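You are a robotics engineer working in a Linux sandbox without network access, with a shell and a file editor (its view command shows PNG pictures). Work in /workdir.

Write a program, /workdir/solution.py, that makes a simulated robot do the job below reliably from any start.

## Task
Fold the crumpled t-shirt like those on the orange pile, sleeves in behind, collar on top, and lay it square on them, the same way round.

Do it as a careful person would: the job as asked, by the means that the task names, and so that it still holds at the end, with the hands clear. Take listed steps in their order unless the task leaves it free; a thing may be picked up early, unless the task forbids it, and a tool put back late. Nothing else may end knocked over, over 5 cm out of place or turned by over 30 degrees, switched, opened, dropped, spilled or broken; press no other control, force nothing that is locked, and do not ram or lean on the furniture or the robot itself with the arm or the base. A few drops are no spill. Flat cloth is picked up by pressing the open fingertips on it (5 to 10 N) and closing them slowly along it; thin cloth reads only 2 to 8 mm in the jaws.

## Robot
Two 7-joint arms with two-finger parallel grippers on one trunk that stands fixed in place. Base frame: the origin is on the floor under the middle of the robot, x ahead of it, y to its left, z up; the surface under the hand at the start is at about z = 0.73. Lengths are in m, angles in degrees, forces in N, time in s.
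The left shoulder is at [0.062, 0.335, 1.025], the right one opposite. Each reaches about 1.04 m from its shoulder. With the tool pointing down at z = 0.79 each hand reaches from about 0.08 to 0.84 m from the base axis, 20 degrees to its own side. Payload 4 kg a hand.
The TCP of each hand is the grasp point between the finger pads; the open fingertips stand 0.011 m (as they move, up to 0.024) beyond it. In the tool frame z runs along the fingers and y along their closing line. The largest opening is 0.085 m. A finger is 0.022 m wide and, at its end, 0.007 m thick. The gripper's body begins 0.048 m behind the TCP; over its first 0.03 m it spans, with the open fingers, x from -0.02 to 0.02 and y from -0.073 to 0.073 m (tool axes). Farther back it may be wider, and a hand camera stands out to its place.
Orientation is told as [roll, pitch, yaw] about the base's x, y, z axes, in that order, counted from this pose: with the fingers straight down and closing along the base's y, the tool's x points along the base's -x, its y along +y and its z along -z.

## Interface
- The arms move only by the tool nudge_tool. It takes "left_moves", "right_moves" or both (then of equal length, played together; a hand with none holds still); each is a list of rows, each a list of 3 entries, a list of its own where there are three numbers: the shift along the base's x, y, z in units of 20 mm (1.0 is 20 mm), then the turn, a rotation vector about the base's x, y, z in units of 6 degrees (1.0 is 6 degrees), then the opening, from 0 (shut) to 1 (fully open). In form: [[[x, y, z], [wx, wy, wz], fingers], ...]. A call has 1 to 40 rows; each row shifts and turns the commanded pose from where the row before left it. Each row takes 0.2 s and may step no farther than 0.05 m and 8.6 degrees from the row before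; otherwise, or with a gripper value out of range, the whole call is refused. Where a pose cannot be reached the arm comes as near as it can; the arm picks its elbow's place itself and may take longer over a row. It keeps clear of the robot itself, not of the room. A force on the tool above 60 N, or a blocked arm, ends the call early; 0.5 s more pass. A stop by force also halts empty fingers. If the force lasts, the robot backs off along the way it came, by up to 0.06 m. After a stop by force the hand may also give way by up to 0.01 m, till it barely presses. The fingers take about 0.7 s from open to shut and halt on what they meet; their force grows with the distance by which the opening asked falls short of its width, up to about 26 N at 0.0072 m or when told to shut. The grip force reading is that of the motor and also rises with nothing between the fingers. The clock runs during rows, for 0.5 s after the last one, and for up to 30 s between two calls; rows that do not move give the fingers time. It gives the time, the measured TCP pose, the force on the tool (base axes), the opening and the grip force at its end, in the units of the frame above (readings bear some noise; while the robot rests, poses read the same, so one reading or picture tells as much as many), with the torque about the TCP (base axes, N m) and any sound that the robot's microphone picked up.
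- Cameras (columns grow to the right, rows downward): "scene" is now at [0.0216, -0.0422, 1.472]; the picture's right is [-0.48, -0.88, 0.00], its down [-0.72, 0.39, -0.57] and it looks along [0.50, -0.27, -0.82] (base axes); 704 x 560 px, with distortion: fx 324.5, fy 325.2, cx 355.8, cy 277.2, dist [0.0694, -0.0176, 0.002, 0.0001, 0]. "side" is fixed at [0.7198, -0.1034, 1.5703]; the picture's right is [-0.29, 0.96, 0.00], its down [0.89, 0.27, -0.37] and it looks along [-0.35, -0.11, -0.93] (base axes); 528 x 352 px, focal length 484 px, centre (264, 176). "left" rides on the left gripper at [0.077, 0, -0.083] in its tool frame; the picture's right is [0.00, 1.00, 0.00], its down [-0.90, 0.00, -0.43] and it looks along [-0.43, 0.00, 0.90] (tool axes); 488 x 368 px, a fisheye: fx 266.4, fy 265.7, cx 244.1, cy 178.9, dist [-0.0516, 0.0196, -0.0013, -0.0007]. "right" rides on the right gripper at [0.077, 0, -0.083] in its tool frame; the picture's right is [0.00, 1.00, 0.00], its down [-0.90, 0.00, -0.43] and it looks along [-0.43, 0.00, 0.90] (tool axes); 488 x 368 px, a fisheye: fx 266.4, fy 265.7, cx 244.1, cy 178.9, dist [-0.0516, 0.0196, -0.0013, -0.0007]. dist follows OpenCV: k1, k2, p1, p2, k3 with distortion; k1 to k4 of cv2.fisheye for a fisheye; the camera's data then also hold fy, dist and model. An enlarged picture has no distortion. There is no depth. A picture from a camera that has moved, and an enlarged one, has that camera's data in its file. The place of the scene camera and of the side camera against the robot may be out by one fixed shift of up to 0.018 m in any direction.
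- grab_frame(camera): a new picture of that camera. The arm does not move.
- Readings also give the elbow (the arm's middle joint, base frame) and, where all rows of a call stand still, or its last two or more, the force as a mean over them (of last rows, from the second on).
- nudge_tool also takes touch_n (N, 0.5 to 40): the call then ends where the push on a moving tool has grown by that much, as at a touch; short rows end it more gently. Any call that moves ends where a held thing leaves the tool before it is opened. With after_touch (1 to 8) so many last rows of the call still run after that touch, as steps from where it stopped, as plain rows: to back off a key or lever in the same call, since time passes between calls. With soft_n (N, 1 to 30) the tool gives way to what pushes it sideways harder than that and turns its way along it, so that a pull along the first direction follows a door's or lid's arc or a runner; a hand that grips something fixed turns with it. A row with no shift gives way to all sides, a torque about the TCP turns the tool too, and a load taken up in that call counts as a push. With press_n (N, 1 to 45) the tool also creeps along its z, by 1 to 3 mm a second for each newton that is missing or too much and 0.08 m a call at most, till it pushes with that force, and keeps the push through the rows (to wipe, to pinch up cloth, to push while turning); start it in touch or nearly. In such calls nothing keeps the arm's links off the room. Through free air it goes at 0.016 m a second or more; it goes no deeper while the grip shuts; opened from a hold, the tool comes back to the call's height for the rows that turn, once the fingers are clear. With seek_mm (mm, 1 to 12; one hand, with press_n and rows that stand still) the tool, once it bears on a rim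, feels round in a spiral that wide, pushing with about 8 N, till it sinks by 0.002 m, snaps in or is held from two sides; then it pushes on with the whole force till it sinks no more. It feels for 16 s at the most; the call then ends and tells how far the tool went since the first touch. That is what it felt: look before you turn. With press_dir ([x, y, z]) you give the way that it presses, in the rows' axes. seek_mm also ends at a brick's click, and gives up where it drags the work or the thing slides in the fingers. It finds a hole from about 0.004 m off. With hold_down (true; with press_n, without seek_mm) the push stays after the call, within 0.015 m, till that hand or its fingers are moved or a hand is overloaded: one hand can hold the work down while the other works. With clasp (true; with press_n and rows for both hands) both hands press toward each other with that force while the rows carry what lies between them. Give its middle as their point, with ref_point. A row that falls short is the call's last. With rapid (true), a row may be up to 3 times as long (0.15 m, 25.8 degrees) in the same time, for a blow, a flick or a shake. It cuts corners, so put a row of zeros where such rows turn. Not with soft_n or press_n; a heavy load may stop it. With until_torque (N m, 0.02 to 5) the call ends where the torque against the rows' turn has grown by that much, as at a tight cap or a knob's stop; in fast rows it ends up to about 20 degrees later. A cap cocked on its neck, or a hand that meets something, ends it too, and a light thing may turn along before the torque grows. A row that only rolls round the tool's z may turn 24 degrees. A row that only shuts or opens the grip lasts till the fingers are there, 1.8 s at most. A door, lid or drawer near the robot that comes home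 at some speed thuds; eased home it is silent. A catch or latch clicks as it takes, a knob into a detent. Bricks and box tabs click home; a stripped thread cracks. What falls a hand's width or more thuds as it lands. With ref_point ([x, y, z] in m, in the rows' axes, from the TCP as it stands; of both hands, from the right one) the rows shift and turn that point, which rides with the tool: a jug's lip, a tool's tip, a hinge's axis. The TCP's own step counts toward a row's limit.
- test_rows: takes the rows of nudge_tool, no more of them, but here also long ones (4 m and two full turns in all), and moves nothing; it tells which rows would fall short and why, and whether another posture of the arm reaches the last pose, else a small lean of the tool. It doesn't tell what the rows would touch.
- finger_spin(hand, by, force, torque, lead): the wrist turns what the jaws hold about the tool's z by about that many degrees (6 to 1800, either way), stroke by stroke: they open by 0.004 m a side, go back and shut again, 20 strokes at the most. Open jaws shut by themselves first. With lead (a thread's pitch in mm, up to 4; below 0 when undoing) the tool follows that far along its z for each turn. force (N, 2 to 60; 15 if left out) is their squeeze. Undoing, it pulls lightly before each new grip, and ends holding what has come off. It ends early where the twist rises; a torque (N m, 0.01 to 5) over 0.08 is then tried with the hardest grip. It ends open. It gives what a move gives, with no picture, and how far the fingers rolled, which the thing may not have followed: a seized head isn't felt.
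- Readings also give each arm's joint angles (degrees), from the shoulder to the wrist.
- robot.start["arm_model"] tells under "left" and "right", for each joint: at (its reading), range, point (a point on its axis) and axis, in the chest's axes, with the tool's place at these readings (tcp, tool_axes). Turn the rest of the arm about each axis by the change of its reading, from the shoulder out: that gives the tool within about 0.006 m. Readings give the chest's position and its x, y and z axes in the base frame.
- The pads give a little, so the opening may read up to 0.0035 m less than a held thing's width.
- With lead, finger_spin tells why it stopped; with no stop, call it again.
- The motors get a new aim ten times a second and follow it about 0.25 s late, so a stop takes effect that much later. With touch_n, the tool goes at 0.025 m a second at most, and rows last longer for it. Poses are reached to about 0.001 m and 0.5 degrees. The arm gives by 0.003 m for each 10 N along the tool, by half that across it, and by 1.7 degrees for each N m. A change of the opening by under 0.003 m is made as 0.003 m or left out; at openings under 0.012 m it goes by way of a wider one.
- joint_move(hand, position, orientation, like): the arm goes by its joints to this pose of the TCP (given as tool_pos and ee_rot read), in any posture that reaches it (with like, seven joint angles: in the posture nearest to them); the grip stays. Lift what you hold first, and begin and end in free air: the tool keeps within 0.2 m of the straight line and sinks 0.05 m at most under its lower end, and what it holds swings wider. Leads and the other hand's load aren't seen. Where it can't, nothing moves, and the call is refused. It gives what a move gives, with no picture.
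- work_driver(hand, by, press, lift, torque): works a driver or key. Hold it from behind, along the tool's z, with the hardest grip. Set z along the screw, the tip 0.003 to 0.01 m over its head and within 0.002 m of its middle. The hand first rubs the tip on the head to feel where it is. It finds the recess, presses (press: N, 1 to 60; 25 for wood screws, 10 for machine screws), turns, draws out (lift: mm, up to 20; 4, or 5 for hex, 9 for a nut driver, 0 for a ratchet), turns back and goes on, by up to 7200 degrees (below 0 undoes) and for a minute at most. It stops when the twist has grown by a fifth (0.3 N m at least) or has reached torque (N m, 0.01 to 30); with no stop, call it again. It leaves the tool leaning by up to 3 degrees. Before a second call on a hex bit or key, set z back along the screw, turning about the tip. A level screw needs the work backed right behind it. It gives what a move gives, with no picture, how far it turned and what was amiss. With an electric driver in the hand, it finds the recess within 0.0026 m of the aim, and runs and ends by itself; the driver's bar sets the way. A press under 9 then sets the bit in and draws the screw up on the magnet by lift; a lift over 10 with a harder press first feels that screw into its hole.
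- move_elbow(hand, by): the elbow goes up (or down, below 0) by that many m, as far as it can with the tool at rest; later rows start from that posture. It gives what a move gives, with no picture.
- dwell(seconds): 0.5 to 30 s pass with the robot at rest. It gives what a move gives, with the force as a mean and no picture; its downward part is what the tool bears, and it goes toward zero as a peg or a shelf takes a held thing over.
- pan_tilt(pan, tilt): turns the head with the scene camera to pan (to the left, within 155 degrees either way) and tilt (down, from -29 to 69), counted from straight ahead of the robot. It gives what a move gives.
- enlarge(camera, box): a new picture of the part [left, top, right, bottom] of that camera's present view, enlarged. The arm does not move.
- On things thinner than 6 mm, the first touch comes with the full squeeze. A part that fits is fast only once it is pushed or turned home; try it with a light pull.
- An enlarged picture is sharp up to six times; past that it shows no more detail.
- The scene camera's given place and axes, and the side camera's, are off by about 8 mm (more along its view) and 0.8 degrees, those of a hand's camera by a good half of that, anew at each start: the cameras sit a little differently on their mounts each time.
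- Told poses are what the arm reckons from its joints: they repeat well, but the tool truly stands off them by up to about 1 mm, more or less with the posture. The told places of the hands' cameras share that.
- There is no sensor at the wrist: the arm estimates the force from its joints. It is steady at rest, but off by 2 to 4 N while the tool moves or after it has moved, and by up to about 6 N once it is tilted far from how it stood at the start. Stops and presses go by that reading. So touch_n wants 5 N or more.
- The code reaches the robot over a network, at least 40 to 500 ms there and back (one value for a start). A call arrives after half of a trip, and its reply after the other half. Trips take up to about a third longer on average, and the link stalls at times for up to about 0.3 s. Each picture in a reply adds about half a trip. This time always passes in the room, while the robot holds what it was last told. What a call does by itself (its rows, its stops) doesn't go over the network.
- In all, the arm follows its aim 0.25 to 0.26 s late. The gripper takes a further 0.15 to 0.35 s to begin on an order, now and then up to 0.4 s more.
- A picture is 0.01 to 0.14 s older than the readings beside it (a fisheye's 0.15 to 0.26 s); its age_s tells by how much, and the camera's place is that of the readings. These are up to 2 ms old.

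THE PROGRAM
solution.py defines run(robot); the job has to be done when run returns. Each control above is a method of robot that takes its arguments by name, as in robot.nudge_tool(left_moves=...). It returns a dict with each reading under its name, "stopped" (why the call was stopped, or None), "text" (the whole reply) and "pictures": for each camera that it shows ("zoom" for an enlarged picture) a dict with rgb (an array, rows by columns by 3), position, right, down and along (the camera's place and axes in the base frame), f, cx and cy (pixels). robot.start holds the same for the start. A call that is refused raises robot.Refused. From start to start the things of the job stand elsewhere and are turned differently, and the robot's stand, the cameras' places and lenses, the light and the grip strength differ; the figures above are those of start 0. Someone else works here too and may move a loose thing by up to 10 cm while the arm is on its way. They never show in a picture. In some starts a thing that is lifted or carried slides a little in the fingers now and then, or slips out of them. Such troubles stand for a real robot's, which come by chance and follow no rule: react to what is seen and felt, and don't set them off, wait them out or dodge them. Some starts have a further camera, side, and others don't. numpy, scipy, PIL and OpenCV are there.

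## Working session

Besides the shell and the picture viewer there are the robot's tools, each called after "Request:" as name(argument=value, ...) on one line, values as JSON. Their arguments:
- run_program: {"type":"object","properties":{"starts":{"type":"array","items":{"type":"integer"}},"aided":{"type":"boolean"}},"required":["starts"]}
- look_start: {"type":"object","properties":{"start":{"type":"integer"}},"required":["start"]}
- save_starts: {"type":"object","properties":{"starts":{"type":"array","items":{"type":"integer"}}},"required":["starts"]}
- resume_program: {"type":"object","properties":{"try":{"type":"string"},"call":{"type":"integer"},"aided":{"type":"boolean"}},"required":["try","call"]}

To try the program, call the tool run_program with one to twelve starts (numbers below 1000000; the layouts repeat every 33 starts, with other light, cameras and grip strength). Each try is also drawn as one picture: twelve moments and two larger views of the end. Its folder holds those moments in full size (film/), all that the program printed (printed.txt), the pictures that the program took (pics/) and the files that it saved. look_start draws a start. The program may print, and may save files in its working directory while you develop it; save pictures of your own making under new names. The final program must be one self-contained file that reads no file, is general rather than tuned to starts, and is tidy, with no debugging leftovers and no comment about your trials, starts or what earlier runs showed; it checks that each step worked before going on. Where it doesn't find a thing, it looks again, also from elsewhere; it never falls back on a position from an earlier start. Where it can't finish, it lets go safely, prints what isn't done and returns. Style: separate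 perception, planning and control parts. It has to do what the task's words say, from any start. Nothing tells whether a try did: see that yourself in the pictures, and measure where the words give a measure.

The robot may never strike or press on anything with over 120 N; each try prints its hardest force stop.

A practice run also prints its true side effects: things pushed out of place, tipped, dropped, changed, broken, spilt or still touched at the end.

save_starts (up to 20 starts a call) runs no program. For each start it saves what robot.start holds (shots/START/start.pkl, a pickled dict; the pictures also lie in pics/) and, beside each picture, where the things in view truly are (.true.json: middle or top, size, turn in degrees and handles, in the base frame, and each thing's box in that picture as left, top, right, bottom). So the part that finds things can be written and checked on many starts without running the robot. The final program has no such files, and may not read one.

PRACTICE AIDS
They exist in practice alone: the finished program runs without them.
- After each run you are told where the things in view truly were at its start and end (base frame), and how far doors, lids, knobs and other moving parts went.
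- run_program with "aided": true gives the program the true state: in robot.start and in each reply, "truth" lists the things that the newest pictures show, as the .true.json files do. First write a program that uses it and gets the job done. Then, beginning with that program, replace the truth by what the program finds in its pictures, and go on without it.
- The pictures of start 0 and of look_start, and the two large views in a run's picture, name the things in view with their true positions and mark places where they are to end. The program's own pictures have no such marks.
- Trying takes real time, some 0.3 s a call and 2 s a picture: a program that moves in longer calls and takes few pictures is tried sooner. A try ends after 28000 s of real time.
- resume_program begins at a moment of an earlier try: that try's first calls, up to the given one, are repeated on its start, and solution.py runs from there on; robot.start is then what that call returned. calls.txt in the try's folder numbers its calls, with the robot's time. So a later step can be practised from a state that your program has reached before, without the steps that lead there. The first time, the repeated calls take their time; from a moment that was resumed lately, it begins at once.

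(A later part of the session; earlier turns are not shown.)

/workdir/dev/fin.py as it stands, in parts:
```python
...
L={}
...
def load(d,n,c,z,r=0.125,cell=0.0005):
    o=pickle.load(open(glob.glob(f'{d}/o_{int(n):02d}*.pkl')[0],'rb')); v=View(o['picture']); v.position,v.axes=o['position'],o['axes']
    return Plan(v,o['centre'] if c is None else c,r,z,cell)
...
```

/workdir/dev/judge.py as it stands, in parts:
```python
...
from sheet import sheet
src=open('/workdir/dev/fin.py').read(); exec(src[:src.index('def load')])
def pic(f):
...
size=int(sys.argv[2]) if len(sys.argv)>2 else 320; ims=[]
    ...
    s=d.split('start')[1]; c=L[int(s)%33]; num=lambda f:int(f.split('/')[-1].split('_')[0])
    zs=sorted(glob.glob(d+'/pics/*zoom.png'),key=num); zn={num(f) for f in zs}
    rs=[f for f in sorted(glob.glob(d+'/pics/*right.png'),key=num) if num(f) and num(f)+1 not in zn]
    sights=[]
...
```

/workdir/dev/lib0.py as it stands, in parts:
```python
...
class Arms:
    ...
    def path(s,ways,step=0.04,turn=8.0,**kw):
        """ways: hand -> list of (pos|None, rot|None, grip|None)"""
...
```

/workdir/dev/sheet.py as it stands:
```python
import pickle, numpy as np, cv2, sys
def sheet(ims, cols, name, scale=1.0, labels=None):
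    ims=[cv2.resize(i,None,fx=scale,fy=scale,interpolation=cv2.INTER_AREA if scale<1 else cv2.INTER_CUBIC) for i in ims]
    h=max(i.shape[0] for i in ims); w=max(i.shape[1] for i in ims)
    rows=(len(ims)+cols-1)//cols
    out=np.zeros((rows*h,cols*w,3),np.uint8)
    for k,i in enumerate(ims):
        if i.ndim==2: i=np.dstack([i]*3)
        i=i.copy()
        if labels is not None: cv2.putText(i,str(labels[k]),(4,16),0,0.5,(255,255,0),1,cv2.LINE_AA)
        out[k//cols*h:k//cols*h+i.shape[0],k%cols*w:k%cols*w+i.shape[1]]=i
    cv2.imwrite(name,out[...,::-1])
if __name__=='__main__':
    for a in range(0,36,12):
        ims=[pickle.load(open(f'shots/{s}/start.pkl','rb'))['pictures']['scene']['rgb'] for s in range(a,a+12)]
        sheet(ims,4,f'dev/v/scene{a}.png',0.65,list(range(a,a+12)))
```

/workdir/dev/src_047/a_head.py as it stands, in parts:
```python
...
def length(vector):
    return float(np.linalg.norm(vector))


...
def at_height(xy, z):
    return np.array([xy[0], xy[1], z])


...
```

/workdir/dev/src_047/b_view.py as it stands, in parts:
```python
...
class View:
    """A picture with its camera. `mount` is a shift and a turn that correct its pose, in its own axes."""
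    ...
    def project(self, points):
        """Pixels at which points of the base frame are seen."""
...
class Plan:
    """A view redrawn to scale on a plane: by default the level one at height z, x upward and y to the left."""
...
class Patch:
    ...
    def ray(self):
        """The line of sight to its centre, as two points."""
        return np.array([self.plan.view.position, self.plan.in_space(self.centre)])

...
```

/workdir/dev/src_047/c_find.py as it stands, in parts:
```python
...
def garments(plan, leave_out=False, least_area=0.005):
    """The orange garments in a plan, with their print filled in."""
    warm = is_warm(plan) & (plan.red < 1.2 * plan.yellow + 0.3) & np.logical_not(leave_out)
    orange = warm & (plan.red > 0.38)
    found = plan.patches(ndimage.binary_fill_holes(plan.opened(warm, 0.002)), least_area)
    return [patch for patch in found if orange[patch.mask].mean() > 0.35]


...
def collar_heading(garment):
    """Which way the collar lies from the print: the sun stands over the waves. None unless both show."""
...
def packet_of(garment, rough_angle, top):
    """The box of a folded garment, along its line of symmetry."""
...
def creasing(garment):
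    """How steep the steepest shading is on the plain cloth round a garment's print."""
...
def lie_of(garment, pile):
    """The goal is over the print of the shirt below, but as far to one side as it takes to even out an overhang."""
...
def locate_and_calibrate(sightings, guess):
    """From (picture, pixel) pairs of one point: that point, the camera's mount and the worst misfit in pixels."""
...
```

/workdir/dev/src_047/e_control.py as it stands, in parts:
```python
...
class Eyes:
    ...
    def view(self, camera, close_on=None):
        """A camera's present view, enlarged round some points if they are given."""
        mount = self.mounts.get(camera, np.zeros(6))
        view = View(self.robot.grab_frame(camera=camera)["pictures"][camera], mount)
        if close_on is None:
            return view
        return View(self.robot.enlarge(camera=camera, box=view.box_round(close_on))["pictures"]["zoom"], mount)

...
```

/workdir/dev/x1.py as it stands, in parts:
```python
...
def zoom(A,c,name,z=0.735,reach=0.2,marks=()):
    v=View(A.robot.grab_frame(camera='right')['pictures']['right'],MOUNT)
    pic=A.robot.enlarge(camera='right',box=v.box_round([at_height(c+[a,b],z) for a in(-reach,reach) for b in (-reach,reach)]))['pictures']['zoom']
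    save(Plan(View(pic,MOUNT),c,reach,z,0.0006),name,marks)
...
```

Request:
run_program(starts=[403,406,409,412,418,421,426,427,428,435,455,458])

```text
start 403: the program ran to its end; ended at 339 s after 146 calls; force stops 0; side effects: none; picture: runs/047_start403/film.png
truly, at the start (base frame, m): crumpled t-shirt middle [0.587, -0.076, 0.75], its own corners (two of the hem, then the upper outer ends) [[0.683, -0.138, 0.732], [0.563, -0.114, 0.731], [0.559, -0.015, 0.731], [0.662, -0.049, 0.737]], the middle of its top edge [0.624, -0.104, 0.742], 27% lying open; folded orange t-shirt middle [0.66, -0.336, 0.78], turned -90.0 degrees; folded orange t-shirt middle [0.665, -0.332, 0.76], turned -89.0 degrees; folded orange t-shirt middle [0.658, -0.34, 0.74], turned -91.0 degrees; red peg middle [0.57, 0.387, 0.774], turned -90.0 degrees; red peg middle [0.61, 0.387, 0.774], turned -90.0 degrees; red peg middle [0.65, 0.387, 0.774], turned -90.0 degrees; red peg middle [0.69, 0.387, 0.774], turned -90.0 degrees; red peg middle [0.73, 0.387, 0.774], turned -90.0 degrees; red peg middle [0.77, 0.387, 0.774], turned -90.0 degrees
truly, at the end (base frame, m): crumpled t-shirt middle [0.643, -0.335, 0.803], its own corners (two of the hem, then the upper outer ends) [[0.736, -0.29, 0.803], [0.726, -0.393, 0.796], [0.647, -0.33, 0.794], [0.665, -0.325, 0.808]], the middle of its top edge [0.728, -0.332, 0.797], 27% lying open; red peg middle [0.57, 0.387, 0.774], turned -90.0 degrees; red peg middle [0.61, 0.387, 0.774], turned -90.0 degrees; folded orange t-shirt middle [0.66, -0.336, 0.78], turned -90.0 degrees; red peg middle [0.65, 0.387, 0.774], turned -90.0 degrees; folded orange t-shirt middle [0.665, -0.332, 0.76], turned -89.0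 degrees; folded orange t-shirt middle [0.658, -0.34, 0.74], turned -91.0 degrees
The shirt lies folded on the pile.

start 406: the program ran to its end; ended at 2763 s after 1178 calls; force stops 0; side effects: none; picture: runs/047_start406/film.png
truly, at the start (base frame, m): crumpled t-shirt middle [0.627, -0.084, 0.75], its own corners (two of the hem, then the upper outer ends) [[0.686, -0.183, 0.732], [0.589, -0.109, 0.731], [0.628, -0.018, 0.731], [0.706, -0.094, 0.737]], the middle of its top edge [0.648, -0.126, 0.742], 26% lying open; folded orange t-shirt middle [0.66, -0.336, 0.78], turned -90.0 degrees; folded orange t-shirt middle [0.666, -0.331, 0.76], turned -89.0 degrees; folded orange t-shirt middle [0.658, -0.34, 0.74], turned -91.0 degrees; red peg middle [0.57, 0.387, 0.774], turned -90.0 degrees; red peg middle [0.61, 0.387, 0.774], turned -90.0 degrees; red peg middle [0.65, 0.387, 0.774], turned -90.0 degrees; red peg middle [0.69, 0.387, 0.774], turned -90.0 degrees; red peg middle [0.73, 0.387, 0.774], turned -90.0 degrees; red peg middle [0.77, 0.387, 0.774], turned -90.0 degrees
truly, at the end (base frame, m): crumpled t-shirt middle [0.655, -0.334, 0.801], its own corners (two of the hem, then the upper outer ends) [[0.724, -0.248, 0.767], [0.724, -0.404, 0.805], [0.683, -0.312, 0.795], [0.716, -0.328, 0.797]], the middle of its top edge [0.738, -0.36, 0.792], 32% lying open; red peg middle [0.57, 0.387, 0.774], turned -90.0 degrees; red peg middle [0.61, 0.387, 0.774], turned -90.0 degrees; red peg middle [0.65, 0.387, 0.774], turned -90.0 degrees; folded orange t-shirt middle [0.66, -0.336, 0.78], turned -90.0 degrees; folded orange t-shirt middle [0.665, -0.331, 0.76], turned -89.0 degrees; folded orange t-shirt middle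 [0.658, -0.339, 0.74], turned -91.0 degrees
Trying again, as the shirt does not lie neatly on the pile.
Trying again, as the left hand misses the shirt's lowest tip.
Trying again, as the shirt does not lie neatly on the pile.
Trying again, as the shirt does not lie neatly on the pile.
Trying again, as the shirt does not lie neatly on the pile.
Trying again, as the left hand holds no cloth.
Not done: the shirt does not lie neatly on the pile. Steps left: stack.

start 409: the program ran to its end; ended at 319 s after 139 calls; force stops 0; side effects: none; picture: runs/047_start409/film.png
truly, at the start (base frame, m): crumpled t-shirt middle [0.542, -0.093, 0.75], its own corners (two of the hem, then the upper outer ends) [[0.574, -0.203, 0.732], [0.499, -0.106, 0.731], [0.56, -0.028, 0.731], [0.616, -0.122, 0.737]], the middle of its top edge [0.552, -0.138, 0.742], 27% lying open; folded orange t-shirt middle [0.56, -0.386, 0.78], turned -90.0 degrees; folded orange t-shirt middle [0.565, -0.382, 0.76], turned -89.0 degrees; folded orange t-shirt middle [0.558, -0.39, 0.74], turned -91.0 degrees; red peg middle [0.47, 0.337, 0.774], turned -90.0 degrees; red peg middle [0.51, 0.337, 0.774], turned -90.0 degrees; red peg middle [0.55, 0.337, 0.774], turned -90.0 degrees; red peg middle [0.59, 0.337, 0.774], turned -90.0 degrees
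truly, at the end (base frame, m): crumpled t-shirt middle [0.549, -0.385, 0.803], its own corners (two of the hem, then the upper outer ends) [[0.633, -0.345, 0.798], [0.629, -0.454, 0.792], [0.565, -0.343, 0.799], [0.563, -0.404, 0.8]], the middle of its top edge [0.632, -0.377, 0.801], 26% lying open; red peg middle [0.47, 0.337, 0.774], turned -90.0 degrees; red peg middle [0.51, 0.337, 0.774], turned -90.0 degrees; folded orange t-shirt middle [0.56, -0.386, 0.78], turned -90.0 degrees; red peg middle [0.55, 0.337, 0.774], turned -90.0 degrees; folded orange t-shirt middle [0.565, -0.382, 0.76], turned -89.0 degrees; folded orange t-shirt middle [0.558, -0.39, 0.74], turned -91.0 degrees; red peg middle [0.59, 0.337, 0.774], turned -90.0 degrees; red peg middle [0.63, 0.337, 0.774], turned -90.0 degrees; red peg middle [0.67, 0.337, 0.774], turned -90.0 degrees
The shirt lies folded on the pile.

start 412: the program ran to its end; ended at 365 s after 146 calls; force stops 0; side effects: none; picture: runs/047_start412/film.png
truly, at the start (base frame, m): crumpled t-shirt middle [0.535, -0.158, 0.75], its own corners (two of the hem, then the upper outer ends) [[0.608, -0.246, 0.732], [0.501, -0.187, 0.731], [0.526, -0.092, 0.731], [0.614, -0.155, 0.737]], the middle of its top edge [0.562, -0.196, 0.742], 26% lying open; folded orange t-shirt middle [0.56, -0.436, 0.78], turned -90.0 degrees; folded orange t-shirt middle [0.565, -0.432, 0.76], turned -89.0 degrees; folded orange t-shirt middle [0.558, -0.44, 0.74], turned -91.0 degrees; red peg middle [0.47, 0.287, 0.774], turned -90.0 degrees
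truly, at the end (base frame, m): crumpled t-shirt middle [0.55, -0.435, 0.803], its own corners (two of the hem, then the upper outer ends) [[0.639, -0.408, 0.799], [0.629, -0.485, 0.796], [0.56, -0.394, 0.799], [0.564, -0.462, 0.802]], the middle of its top edge [0.637, -0.43, 0.798], 27% lying open; red peg middle [0.47, 0.287, 0.774], turned -90.0 degrees; red peg middle [0.51, 0.287, 0.774], turned -90.0 degrees; red peg middle [0.55, 0.287, 0.774], turned -90.0 degrees; folded orange t-shirt middle [0.56, -0.436, 0.78], turned -90.0 degrees; folded orange t-shirt middle [0.565, -0.432, 0.76], turned -89.0 degrees; folded orange t-shirt middle [0.558, -0.44, 0.74], turned -91.0 degrees; red peg middle [0.59, 0.287, 0.774], turned -90.0 degrees; red peg middle [0.63, 0.287, 0.774], turned -90.0 degrees; red peg middle [0.67, 0.287, 0.774], turned -90.0 degrees
The shirt lies folded on the pile.

start 418: the program ran to its end; ended at 359 s after 150 calls; force stops 0; side effects: none; picture: runs/047_start418/film.png
truly, at the start (base frame, m): crumpled t-shirt middle [0.616, -0.071, 0.75], its own corners (two of the hem, then the upper outer ends) [[0.676, -0.169, 0.732], [0.578, -0.096, 0.731], [0.616, -0.005, 0.731], [0.695, -0.08, 0.737]], the middle of its top edge [0.637, -0.113, 0.742], 27% lying open; folded orange t-shirt middle [0.61, -0.336, 0.78], turned -90.0 degrees; red peg middle [0.52, 0.387, 0.774], turned -90.0 degrees; red peg middle [0.56, 0.387, 0.774], turned -90.0 degrees; folded orange t-shirt middle [0.616, -0.331, 0.76], turned -89.0 degrees; red peg middle [0.6, 0.387, 0.774], turned -90.0 degrees; red peg middle [0.64, 0.387, 0.774], turned -90.0 degrees; folded orange t-shirt middle [0.608, -0.34, 0.74], turned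 -91.0 degrees; red peg middle [0.68, 0.387, 0.774], turned -90.0 degrees; red peg middle [0.72, 0.387, 0.774], turned -90.0 degrees
truly, at the end (base frame, m): crumpled t-shirt middle [0.601, -0.335, 0.803], its own corners (two of the hem, then the upper outer ends) [[0.693, -0.274, 0.811], [0.681, -0.38, 0.809], [0.612, -0.345, 0.795], [0.607, -0.351, 0.801]], the middle of its top edge [0.683, -0.347, 0.804], 28% lying open; red peg middle [0.52, 0.387, 0.774], turned -90.0 degrees; red peg middle [0.56, 0.387, 0.774], turned -90.0 degrees; folded orange t-shirt middle [0.61, -0.336, 0.78], turned -90.0 degrees; red peg middle [0.6, 0.387, 0.774], turned -90.0 degrees; folded orange t-shirt middle [0.616, -0.331, 0.76], turned -89.0 degrees; folded orange t-shirt middle [0.608, -0.34, 0.74], turned -91.0 degrees; red peg middle [0.64, 0.387, 0.774], turned -90.0 degrees; red peg middle [0.68, 0.387, 0.774], turned -90.0 degrees
The shirt lies folded on the pile.

start 421: the program ran to its end; ended at 349 s after 136 calls; force stops 0; side effects: none; picture: runs/047_start421/film.png
truly, at the start (base frame, m): crumpled t-shirt middle [0.641, -0.23, 0.75], its own corners (two of the hem, then the upper outer ends) [[0.708, -0.323, 0.732], [0.605, -0.257, 0.731], [0.636, -0.164, 0.731], [0.72, -0.233, 0.737]], the middle of its top edge [0.665, -0.27, 0.742], 26% lying open; folded orange t-shirt middle [0.61, -0.486, 0.78], turned -90.0 degrees; red peg middle [0.52, 0.237, 0.774], turned -90.0 degrees; folded orange t-shirt middle [0.615, -0.482, 0.76], turned -89.0 degrees; red peg middle [0.56, 0.237, 0.774], turned -90.0 degrees; folded orange t-shirt middle [0.608, -0.49, 0.74], turned -91.0 degrees; red peg middle [0.6, 0.237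, 0.774], turned -90.0 degrees; red peg middle [0.64, 0.237, 0.774], turned -90.0 degrees
truly, at the end (base frame, m): crumpled t-shirt middle [0.603, -0.486, 0.804], its own corners (two of the hem, then the upper outer ends) [[0.7, -0.425, 0.803], [0.682, -0.543, 0.801], [0.63, -0.467, 0.797], [0.618, -0.512, 0.802]], the middle of its top edge [0.684, -0.482, 0.802], 28% lying open; red peg middle [0.52, 0.237, 0.774], turned -90.0 degrees; red peg middle [0.56, 0.237, 0.774], turned -90.0 degrees; red peg middle [0.6, 0.237, 0.774], turned -90.0 degrees; folded orange t-shirt middle [0.61, -0.486, 0.78], turned -90.0 degrees; folded orange t-shirt middle [0.615, -0.482, 0.76], turned -89.0 degrees; folded orange t-shirt middle [0.608, -0.49, 0.74], turned -91.0 degrees; red peg middle [0.64, 0.237, 0.774], turned -90.0 degrees
The shirt lies folded on the pile.

start 426: the program ran to its end; ended at 378 s after 139 calls; force stops 0; side effects: none; picture: runs/047_start426/film.png
truly, at the start (base frame, m): crumpled t-shirt middle [0.611, -0.177, 0.75], its own corners (two of the hem, then the upper outer ends) [[0.644, -0.286, 0.732], [0.568, -0.191, 0.731], [0.628, -0.112, 0.731], [0.686, -0.205, 0.737]], the middle of its top edge [0.621, -0.222, 0.742], 26% lying open; folded orange t-shirt middle [0.61, -0.436, 0.78], turned -90.0 degrees; folded orange t-shirt middle [0.615, -0.432, 0.76], turned -89.0 degrees; folded orange t-shirt middle [0.608, -0.44, 0.74], turned -91.0 degrees; red peg middle [0.52, 0.287, 0.774], turned -90.0 degrees; red peg middle [0.56, 0.287, 0.774], turned -90.0 degrees; red peg middle [0.6, 0.287, 0.774], turned -90.0 degrees; red peg middle [0.64, 0.287, 0.774], turned -90.0 degrees; red peg middle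 [0.68, 0.287, 0.774], turned -90.0 degrees; red peg middle [0.72, 0.287, 0.774], turned -90.0 degrees
truly, at the end (base frame, m): crumpled t-shirt middle [0.601, -0.437, 0.804], its own corners (two of the hem, then the upper outer ends) [[0.69, -0.39, 0.799], [0.676, -0.5, 0.797], [0.63, -0.403, 0.803], [0.619, -0.472, 0.806]], the middle of its top edge [0.683, -0.439, 0.794], 28% lying open; red peg middle [0.52, 0.287, 0.774], turned -90.0 degrees; red peg middle [0.56, 0.287, 0.774], turned -90.0 degrees; red peg middle [0.6, 0.287, 0.774], turned -90.0 degrees; folded orange t-shirt middle [0.61, -0.436, 0.78], turned -90.0 degrees; folded orange t-shirt middle [0.615, -0.432, 0.76], turned -89.0 degrees; folded orange t-shirt middle [0.608, -0.44, 0.74], turned -91.0 degrees; red peg middle [0.64, 0.287, 0.774], turned -90.0 degrees
The shirt lies folded on the pile.

start 427: the program ran to its end; ended at 342 s after 132 calls; force stops 0; side effects: none; picture: runs/047_start427/film.png
truly, at the start (base frame, m): crumpled t-shirt middle [0.673, -0.167, 0.75], its own corners (two of the hem, then the upper outer ends) [[0.7, -0.278, 0.732], [0.63, -0.179, 0.731], [0.693, -0.103, 0.731], [0.746, -0.198, 0.737]], the middle of its top edge [0.681, -0.213, 0.742], 26% lying open; folded orange t-shirt middle [0.61, -0.436, 0.78], turned -90.0 degrees; folded orange t-shirt middle [0.615, -0.432, 0.76], turned -89.0 degrees; folded orange t-shirt middle [0.608, -0.44, 0.74], turned -91.0 degrees; red peg middle [0.52, 0.287, 0.774], turned -90.0 degrees; red peg middle [0.56, 0.287, 0.774], turned -90.0 degrees; red peg middle [0.6, 0.287, 0.774], turned -90.0 degrees
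truly, at the end (base frame, m): crumpled t-shirt middle [0.591, -0.429, 0.804], its own corners (two of the hem, then the upper outer ends) [[0.685, -0.392, 0.799], [0.679, -0.478, 0.802], [0.595, -0.417, 0.798], [0.597, -0.455, 0.802]], the middle of its top edge [0.672, -0.424, 0.798], 26% lying open; red peg middle [0.52, 0.287, 0.774], turned -90.0 degrees; red peg middle [0.56, 0.287, 0.774], turned -90.0 degrees; red peg middle [0.6, 0.287, 0.774], turned -90.0 degrees; folded orange t-shirt middle [0.61, -0.436, 0.78], turned -90.0 degrees; folded orange t-shirt middle [0.615, -0.432, 0.76], turned -89.0 degrees; folded orange t-shirt middle [0.608, -0.44, 0.74], turned -91.0 degrees; red peg middle [0.64, 0.287, 0.774], turned -90.0 degrees
The shirt lies folded on the pile.

start 428: the program ran to its end; ended at 330 s after 142 calls; force stops 0; side effects: none; picture: runs/047_start428/film.png
truly, at the start (base frame, m): crumpled t-shirt middle [0.605, -0.213, 0.75], its own corners (two of the hem, then the upper outer ends) [[0.679, -0.3, 0.732], [0.571, -0.243, 0.731], [0.595, -0.147, 0.731], [0.684, -0.209, 0.737]], the middle of its top edge [0.632, -0.251, 0.742], 26% lying open; folded orange t-shirt middle [0.56, -0.486, 0.78], turned -90.0 degrees; folded orange t-shirt middle [0.565, -0.482, 0.76], turned -89.0 degrees; red peg middle [0.47, 0.237, 0.774], turned -90.0 degrees; folded orange t-shirt middle [0.558, -0.49, 0.74], turned -91.0 degrees; red peg middle [0.51, 0.237, 0.774], turned -90.0 degrees; red peg middle [0.55, 0.237, 0.774], turned -90.0 degrees; red peg middle [0.59, 0.237, 0.774], turned -90.0 degrees; red peg middle [0.63, 0.237, 0.774], turned -90.0 degrees; red peg middle [0.67, 0.237, 0.774], turned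 -90.0 degrees
truly, at the end (base frame, m): crumpled t-shirt middle [0.548, -0.487, 0.802], its own corners (two of the hem, then the upper outer ends) [[0.643, -0.427, 0.8], [0.633, -0.537, 0.8], [0.568, -0.455, 0.799], [0.541, -0.498, 0.799]], the middle of its top edge [0.631, -0.48, 0.801], 27% lying open; red peg middle [0.47, 0.237, 0.774], turned -90.0 degrees; red peg middle [0.51, 0.237, 0.774], turned -90.0 degrees; red peg middle [0.55, 0.237, 0.774], turned -90.0 degrees; folded orange t-shirt middle [0.56, -0.486, 0.78], turned -90.0 degrees; folded orange t-shirt middle [0.565, -0.482, 0.76], turned -89.0 degrees; folded orange t-shirt middle [0.558, -0.49, 0.74], turned -91.0 degrees; red peg middle [0.59, 0.237, 0.774], turned -90.0 degrees; red peg middle [0.63, 0.237, 0.774], turned -90.0 degrees
The shirt lies folded on the pile.

start 435: the program ran to its end; ended at 352 s after 141 calls; force stops 0; side effects: none; picture: runs/047_start435/film.png
truly, at the start (base frame, m): crumpled t-shirt middle [0.654, -0.254, 0.75], its own corners (two of the hem, then the upper outer ends) [[0.74, -0.329, 0.732], [0.625, -0.289, 0.731], [0.634, -0.191, 0.731], [0.731, -0.238, 0.737]], the middle of its top edge [0.687, -0.287, 0.742], 26% lying open; folded orange t-shirt middle [0.66, -0.536, 0.78], turned -90.0 degrees; folded orange t-shirt middle [0.665, -0.532, 0.76], turned -89.0 degrees; red peg middle [0.57, 0.187, 0.774], turned -90.0 degrees; folded orange t-shirt middle [0.658, -0.54, 0.74], turned -91.0 degrees; red peg middle [0.61, 0.187, 0.774], turned -90.0 degrees
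truly, at the end (base frame, m): crumpled t-shirt middle [0.654, -0.533, 0.803], its own corners (two of the hem, then the upper outer ends) [[0.743, -0.497, 0.797], [0.737, -0.578, 0.804], [0.678, -0.499, 0.799], [0.669, -0.562, 0.803]], the middle of its top edge [0.737, -0.534, 0.799], 26% lying open; red peg middle [0.57, 0.187, 0.774], turned -90.0 degrees; red peg middle [0.61, 0.187, 0.774], turned -90.0 degrees
The shirt lies folded on the pile.

start 455: the program ran to its end; ended at 347 s after 141 calls; force stops 0; side effects: none; picture: runs/047_start455/film.png
truly, at the start (base frame, m): crumpled t-shirt middle [0.704, -0.289, 0.75], its own corners (two of the hem, then the upper outer ends) [[0.786, -0.369, 0.732], [0.674, -0.322, 0.731], [0.688, -0.224, 0.731], [0.783, -0.277, 0.737]], the middle of its top edge [0.735, -0.324, 0.742], 26% lying open; red peg middle [0.62, 0.187, 0.774], turned -90.0 degrees; folded orange t-shirt middle [0.71, -0.536, 0.78], turned -90.0 degrees; red peg middle [0.66, 0.187, 0.774], turned -90.0 degrees; folded orange t-shirt middle [0.715, -0.532, 0.76], turned -89.0 degrees
truly, at the end (base frame, m): crumpled t-shirt middle [0.697, -0.532, 0.804], its own corners (two of the hem, then the upper outer ends) [[0.776, -0.461, 0.795], [0.785, -0.568, 0.801], [0.715, -0.52, 0.797], [0.711, -0.551, 0.806]], the middle of its top edge [0.782, -0.541, 0.797], 27% lying open; safety goggles middle [0.2, 0.73, 0.757], turned -80.0 degrees; red peg middle [0.62, 0.187, 0.774], turned -90.0 degrees
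The shirt lies folded on the pile.

start 458: the program ran to its end; ended at 324 s after 142 calls; force stops 0; side effects: none; picture: runs/047_start458/film.png
truly, at the start (base frame, m): crumpled t-shirt middle [0.641, -0.152, 0.75], its own corners (two of the hem, then the upper outer ends) [[0.735, -0.218, 0.732], [0.617, -0.19, 0.731], [0.615, -0.091, 0.731], [0.717, -0.129, 0.737]], the middle of its top edge [0.677, -0.182, 0.742], 26% lying open; folded orange t-shirt middle [0.66, -0.436, 0.78], turned -90.0 degrees; folded orange t-shirt middle [0.665, -0.432, 0.76], turned -89.0 degrees; folded orange t-shirt middle [0.658, -0.44, 0.74], turned -91.0 degrees; red peg middle [0.57, 0.287, 0.774], turned -90.0 degrees; red peg middle [0.61, 0.287, 0.774], turned -90.0 degrees; red peg middle [0.65, 0.287, 0.774], turned -90.0 degrees
truly, at the end (base frame, m): crumpled t-shirt middle [0.651, -0.434, 0.803], its own corners (two of the hem, then the upper outer ends) [[0.748, -0.385, 0.802], [0.732, -0.484, 0.803], [0.665, -0.399, 0.799], [0.658, -0.446, 0.799]], the middle of its top edge [0.735, -0.436, 0.801], 27% lying open; red peg middle [0.57, 0.287, 0.774], turned -90.0 degrees; red peg middle [0.61, 0.287, 0.774], turned -90.0 degrees; red peg middle [0.65, 0.287, 0.774], turned -90.0 degrees; folded orange t-shirt middle [0.66, -0.436, 0.78], turned -90.0 degrees; folded orange t-shirt middle [0.665, -0.432, 0.76], turned -89.0 degrees; folded orange t-shirt middle [0.658, -0.44, 0.74], turned -91.0 degrees
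The shirt lies folded on the pile.
```

```bash
cd /workdir; python3 dev/judge.py 047 300 6
```

```text
403 beyond pile far -7 near 6 left 1 right 5 | size [175 156] turn -2 sticks out 7 print off middle 7
406 beyond pile far 4 near 4 left 20 right 15 | size [190 178] turn 4 sticks out 14 print off middle -6
409 beyond pile far -3 near -4 left 6 right -1 | size [171 161] turn 0 sticks out 5 print off middle 4
412 beyond pile far -2 near -2 left -1 right 3 | size [173 159] turn -2 sticks out 4 print off middle 3
418 beyond pile far 3 near -4 left 1 right 2 | size [177 162] turn -2 sticks out 2 print off middle -0
421 beyond pile far 8 near 3 left 4 right 6 | size [183 164] turn -2 sticks out 5 print off middle 3
426 beyond pile far -1 near 5 left 1 right 10 | size [177 163] turn -4 sticks out 5 print off middle 3
427 beyond pile far -8 near -0 left 7 right -3 | size [169 158] turn 0 sticks out 5 print off middle 5
428 beyond pile far -4 near -0 left 3 right 2 | size [174 159] turn 0 sticks out 6 print off middle 3
435 beyond pile far 3 near -5 left 4 right -1 | size [175 156] turn 0 sticks out 7 print off middle 2
455 beyond pile far -1 near -0 left 7 right -5 | size [166 154] turn 5 sticks out 9 print off middle -6
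458 beyond pile far 3 near 3 left 1 right -0 | size [178 158] turn -2 sticks out 3 print off middle 4
```

View /workdir/dev/v/a.png

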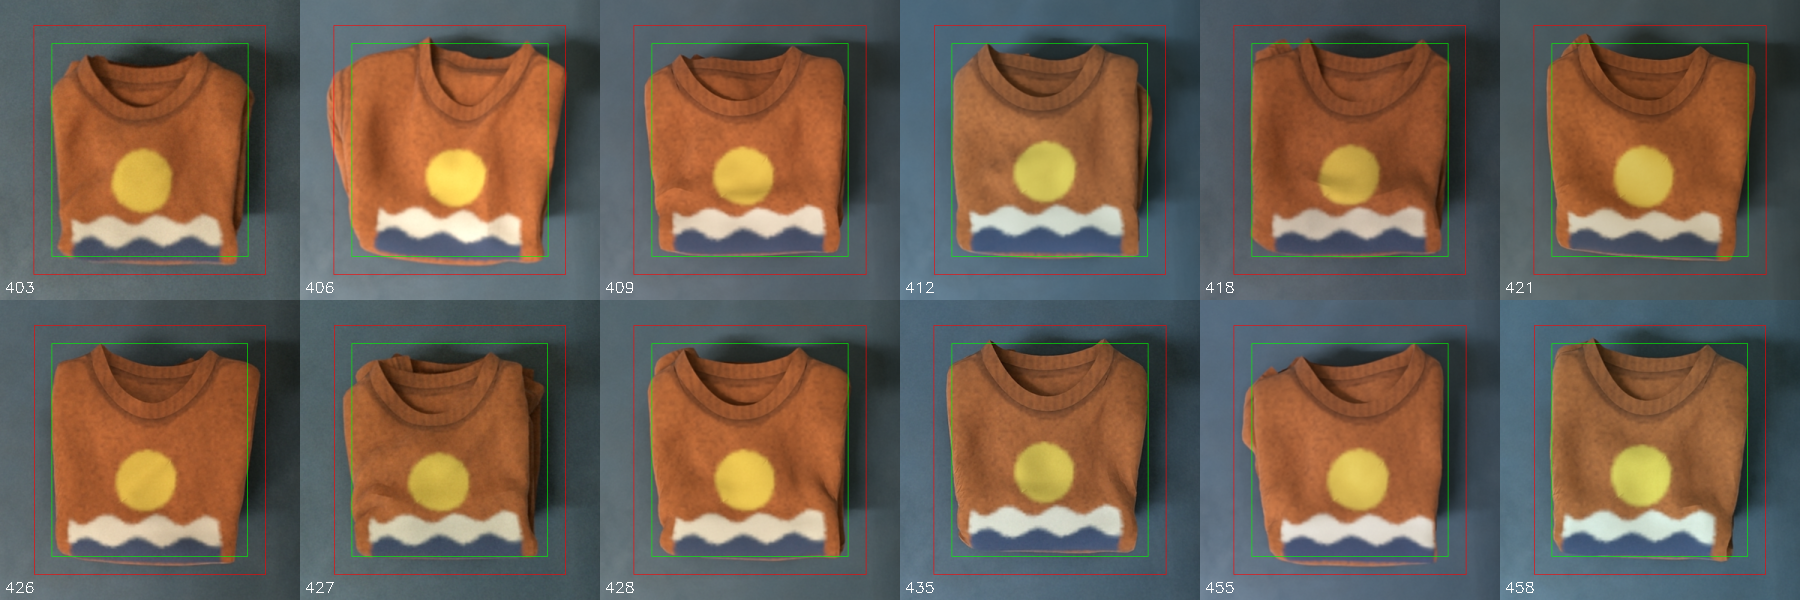

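```bash
cd /workdir; cat > dev/all.py <<'E'
# all.py run start size cols which(pile|site|all): looks of a final-build run
import sys,glob,cv2,json,numpy as np
sys.path.insert(0,'/workdir/dev')
from sheet import sheet
src=open('/workdir/dev/fin.py').read(); exec(src[:src.index('def load')])
def pic(f):
    d=json.load(open(f[:-3]+'json')); d['rgb']=cv2.imread(f)[...,::-1]; return d
d=f'/workdir/runs/{sys.argv[1]}_start{sys.argv[2]}'; c=L[int(sys.argv[2])%33]; size=int(sys.argv[3]); ims=[]
num=lambda f:int(f.split('/')[-1].split('_')[0])
zs=sorted(glob.glob(d+'/pics/*zoom.png'),key=num); zn={num(f) for f in zs}
rs=[f for f in sorted(glob.glob(d+'/pics/*right.png'),key=num) if num(f) and num(f)+1 not in zn]
sights=[]
for f in rs[:5]:
    su=[x for x in map(sun_on,garments(Plan(View(pic(f)),c,0.15,0.79))) if x]
    if su: x=min(su,key=lambda x:length(x.centre-c)); sights.append((x.plan.view.picture,x.plan.view.project(x.ray[1])))
place,mount,mis=locate_and_calibrate(sights,at_height(c,0.79)); top=place[2]; print(place,mount,mis); P=None
for f in zs:
    v=View(pic(f),mount); onpile=abs(v.position[1]-c[1])<0.04; txt=''
    if onpile and sys.argv[5]!='site':
        bare=abs(v.position[2]-(top-0.008+0.325))<0.006
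        p=Plan(v,c,0.15,top-0.008 if bare else top+0.015,0.15/260); g=max(garments(p),key=lambda g:g.area)
        if collar_heading(g) is None: pass
        elif bare: P=packet_of(g,collar_heading(g),top); txt=f'pile {creasing(g):.0f}'; print(num(f),txt,P.size.round(3))
        elif P:
            l=lie_of(g,P); k=packet_of(g,l.frame.angle,top); txt=f'm{l.misfit*1000:.0f} o{l.overhang*1000:.0f} c{creasing(g)-creasing(P.garment):.0f} b{k.bulge*1000:.0f} L{k.size[0]*1000:.0f}'; print(num(f),txt,l.is_neat)
        im=p.rgb[40:-40,40:-40]
    elif not onpile and sys.argv[5]!='pile':
        im=Plan(v,v.position[:2]+[0.035,0],0.24,0.735,0.001).rgb
    else: continue
    im=cv2.resize(im,(size,size),interpolation=cv2.INTER_AREA); cv2.putText(im,f'{num(f)} {txt}',(2,size-6),0,0.42,(255,255,255),1); ims.append(im)
sheet(ims,int(sys.argv[4]),'/workdir/dev/v/a.png',1)
E
python3 dev/all.py 047 406 240 8 pile
```

```text
[ 0.63586496 -0.33020445  0.78441554] [ 0.00237854  0.00137878  0.00231727  0.00211161  0.00053815 -0.00587142] 0.3914143145055391
31 pile 33 [0.167 0.16 ]
145 pile 33 [0.168 0.159]
158 m28 o21 c4 b11 L174 False
165 m11 o16 c3 b12 L176 False
173 m9 o16 c6 b8 L177 False
180 m4 o16 c8 b9 L176 False
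192 m4 o16 c9 b9 L175 False
406 pile 33 [0.167 0.16 ]
418 m27 o18 c7 b13 L176 False
425 m11 o18 c11 b11 L175 False
432 m9 o18 c39 b10 L175 False
439 m15 o19 c40 b11 L183 False
450 m15 o19 c41 b10 L183 False
610 pile 32 [0.168 0.159]
622 m25 o31 c3 b9 L176 False
629 m11 o25 c2 b9 L178 False
636 m9 o27 c2 b5 L177 False
643 m10 o27 c-0 b5 L180 False
654 m12 o27 c-1 b5 L181 False
779 pile 33 [0.168 0.159]
791 m27 o13 c-2 b13 L178 False
798 m8 o17 c4 b9 L174 False
805 m9 o17 c5 b8 L174 False
812 m9 o17 c4 b9 L173 False
823 m8 o18 c3 b9 L174 False
1211 pile 32 [0.168 0.16 ]
1222 m29 o26 c-1 b18 L189 False
1229 m15 o22 c6 b17 L189 False
1236 m12 o22 c6 b15 L188 False
1243 m11 o22 c5 b14 L189 False
```

View /workdir/dev/v/a.png

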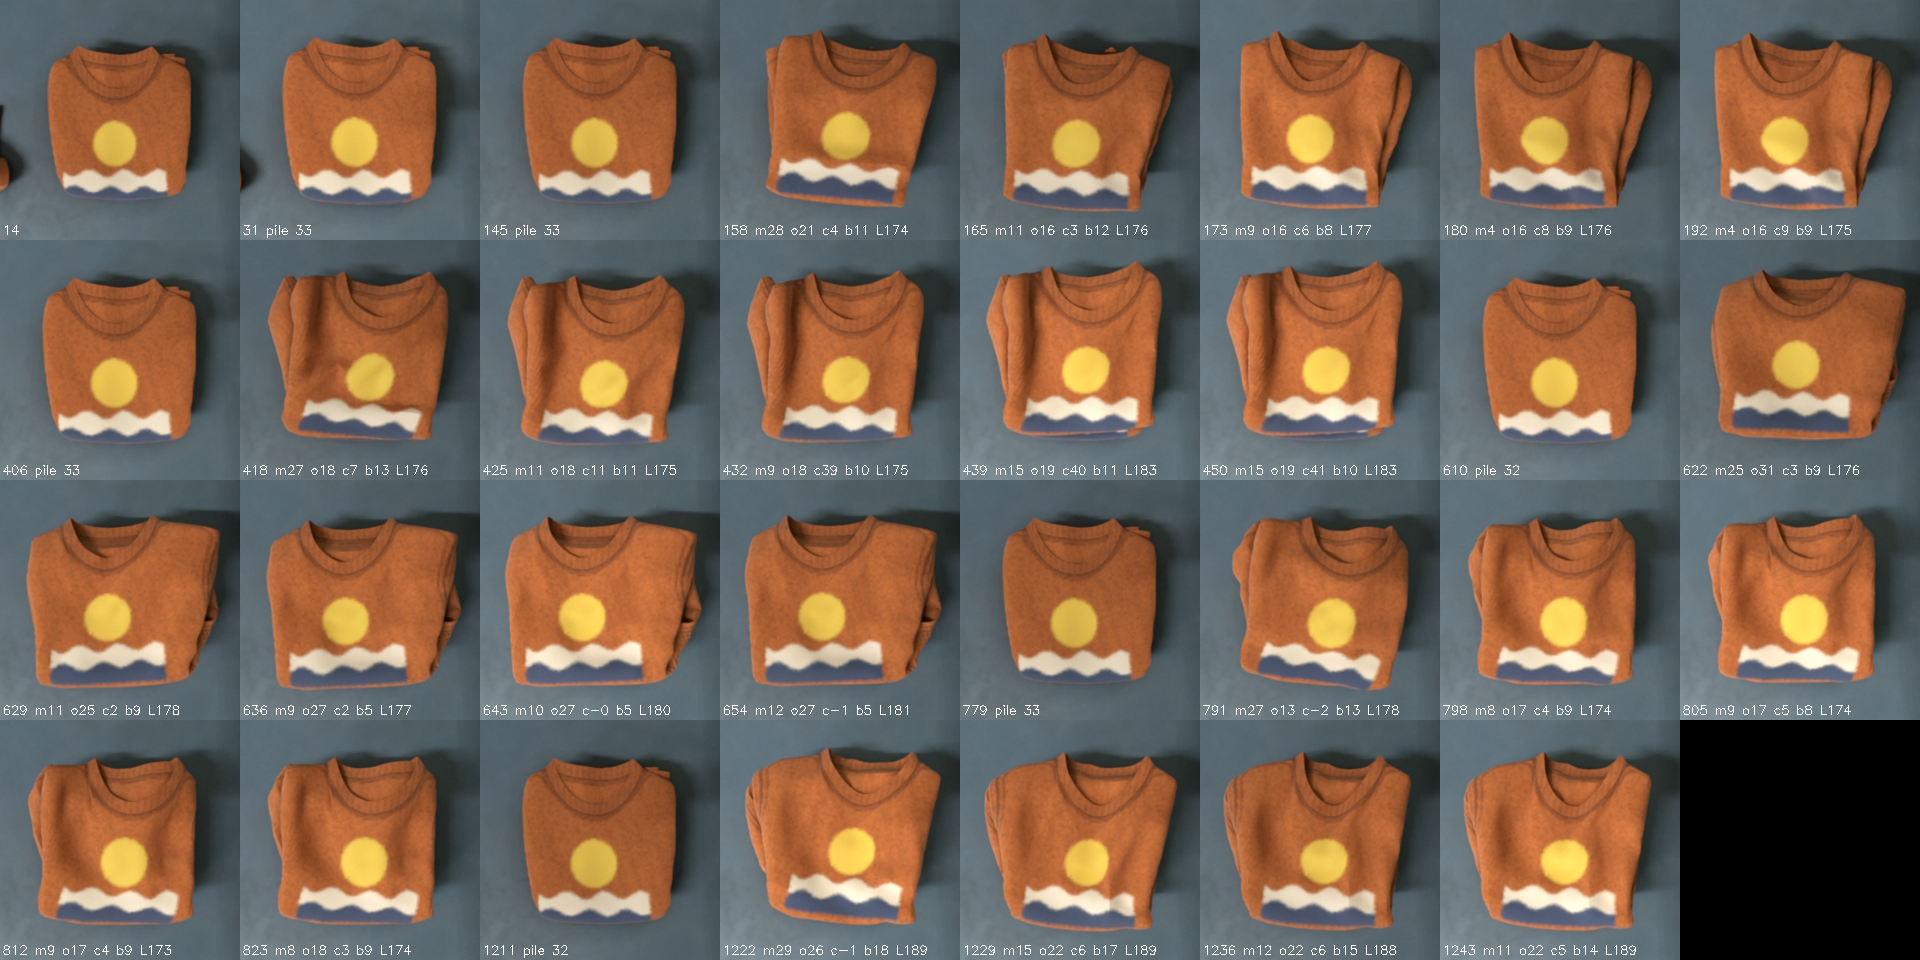

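```bash
cd /workdir; python3 dev/all.py 047 406 160 12 site
```

```text
[ 0.63586496 -0.33020445  0.78441554] [ 0.00237854  0.00137878  0.00231727  0.00211161  0.00053815 -0.00587142] 0.3914143145055391
```

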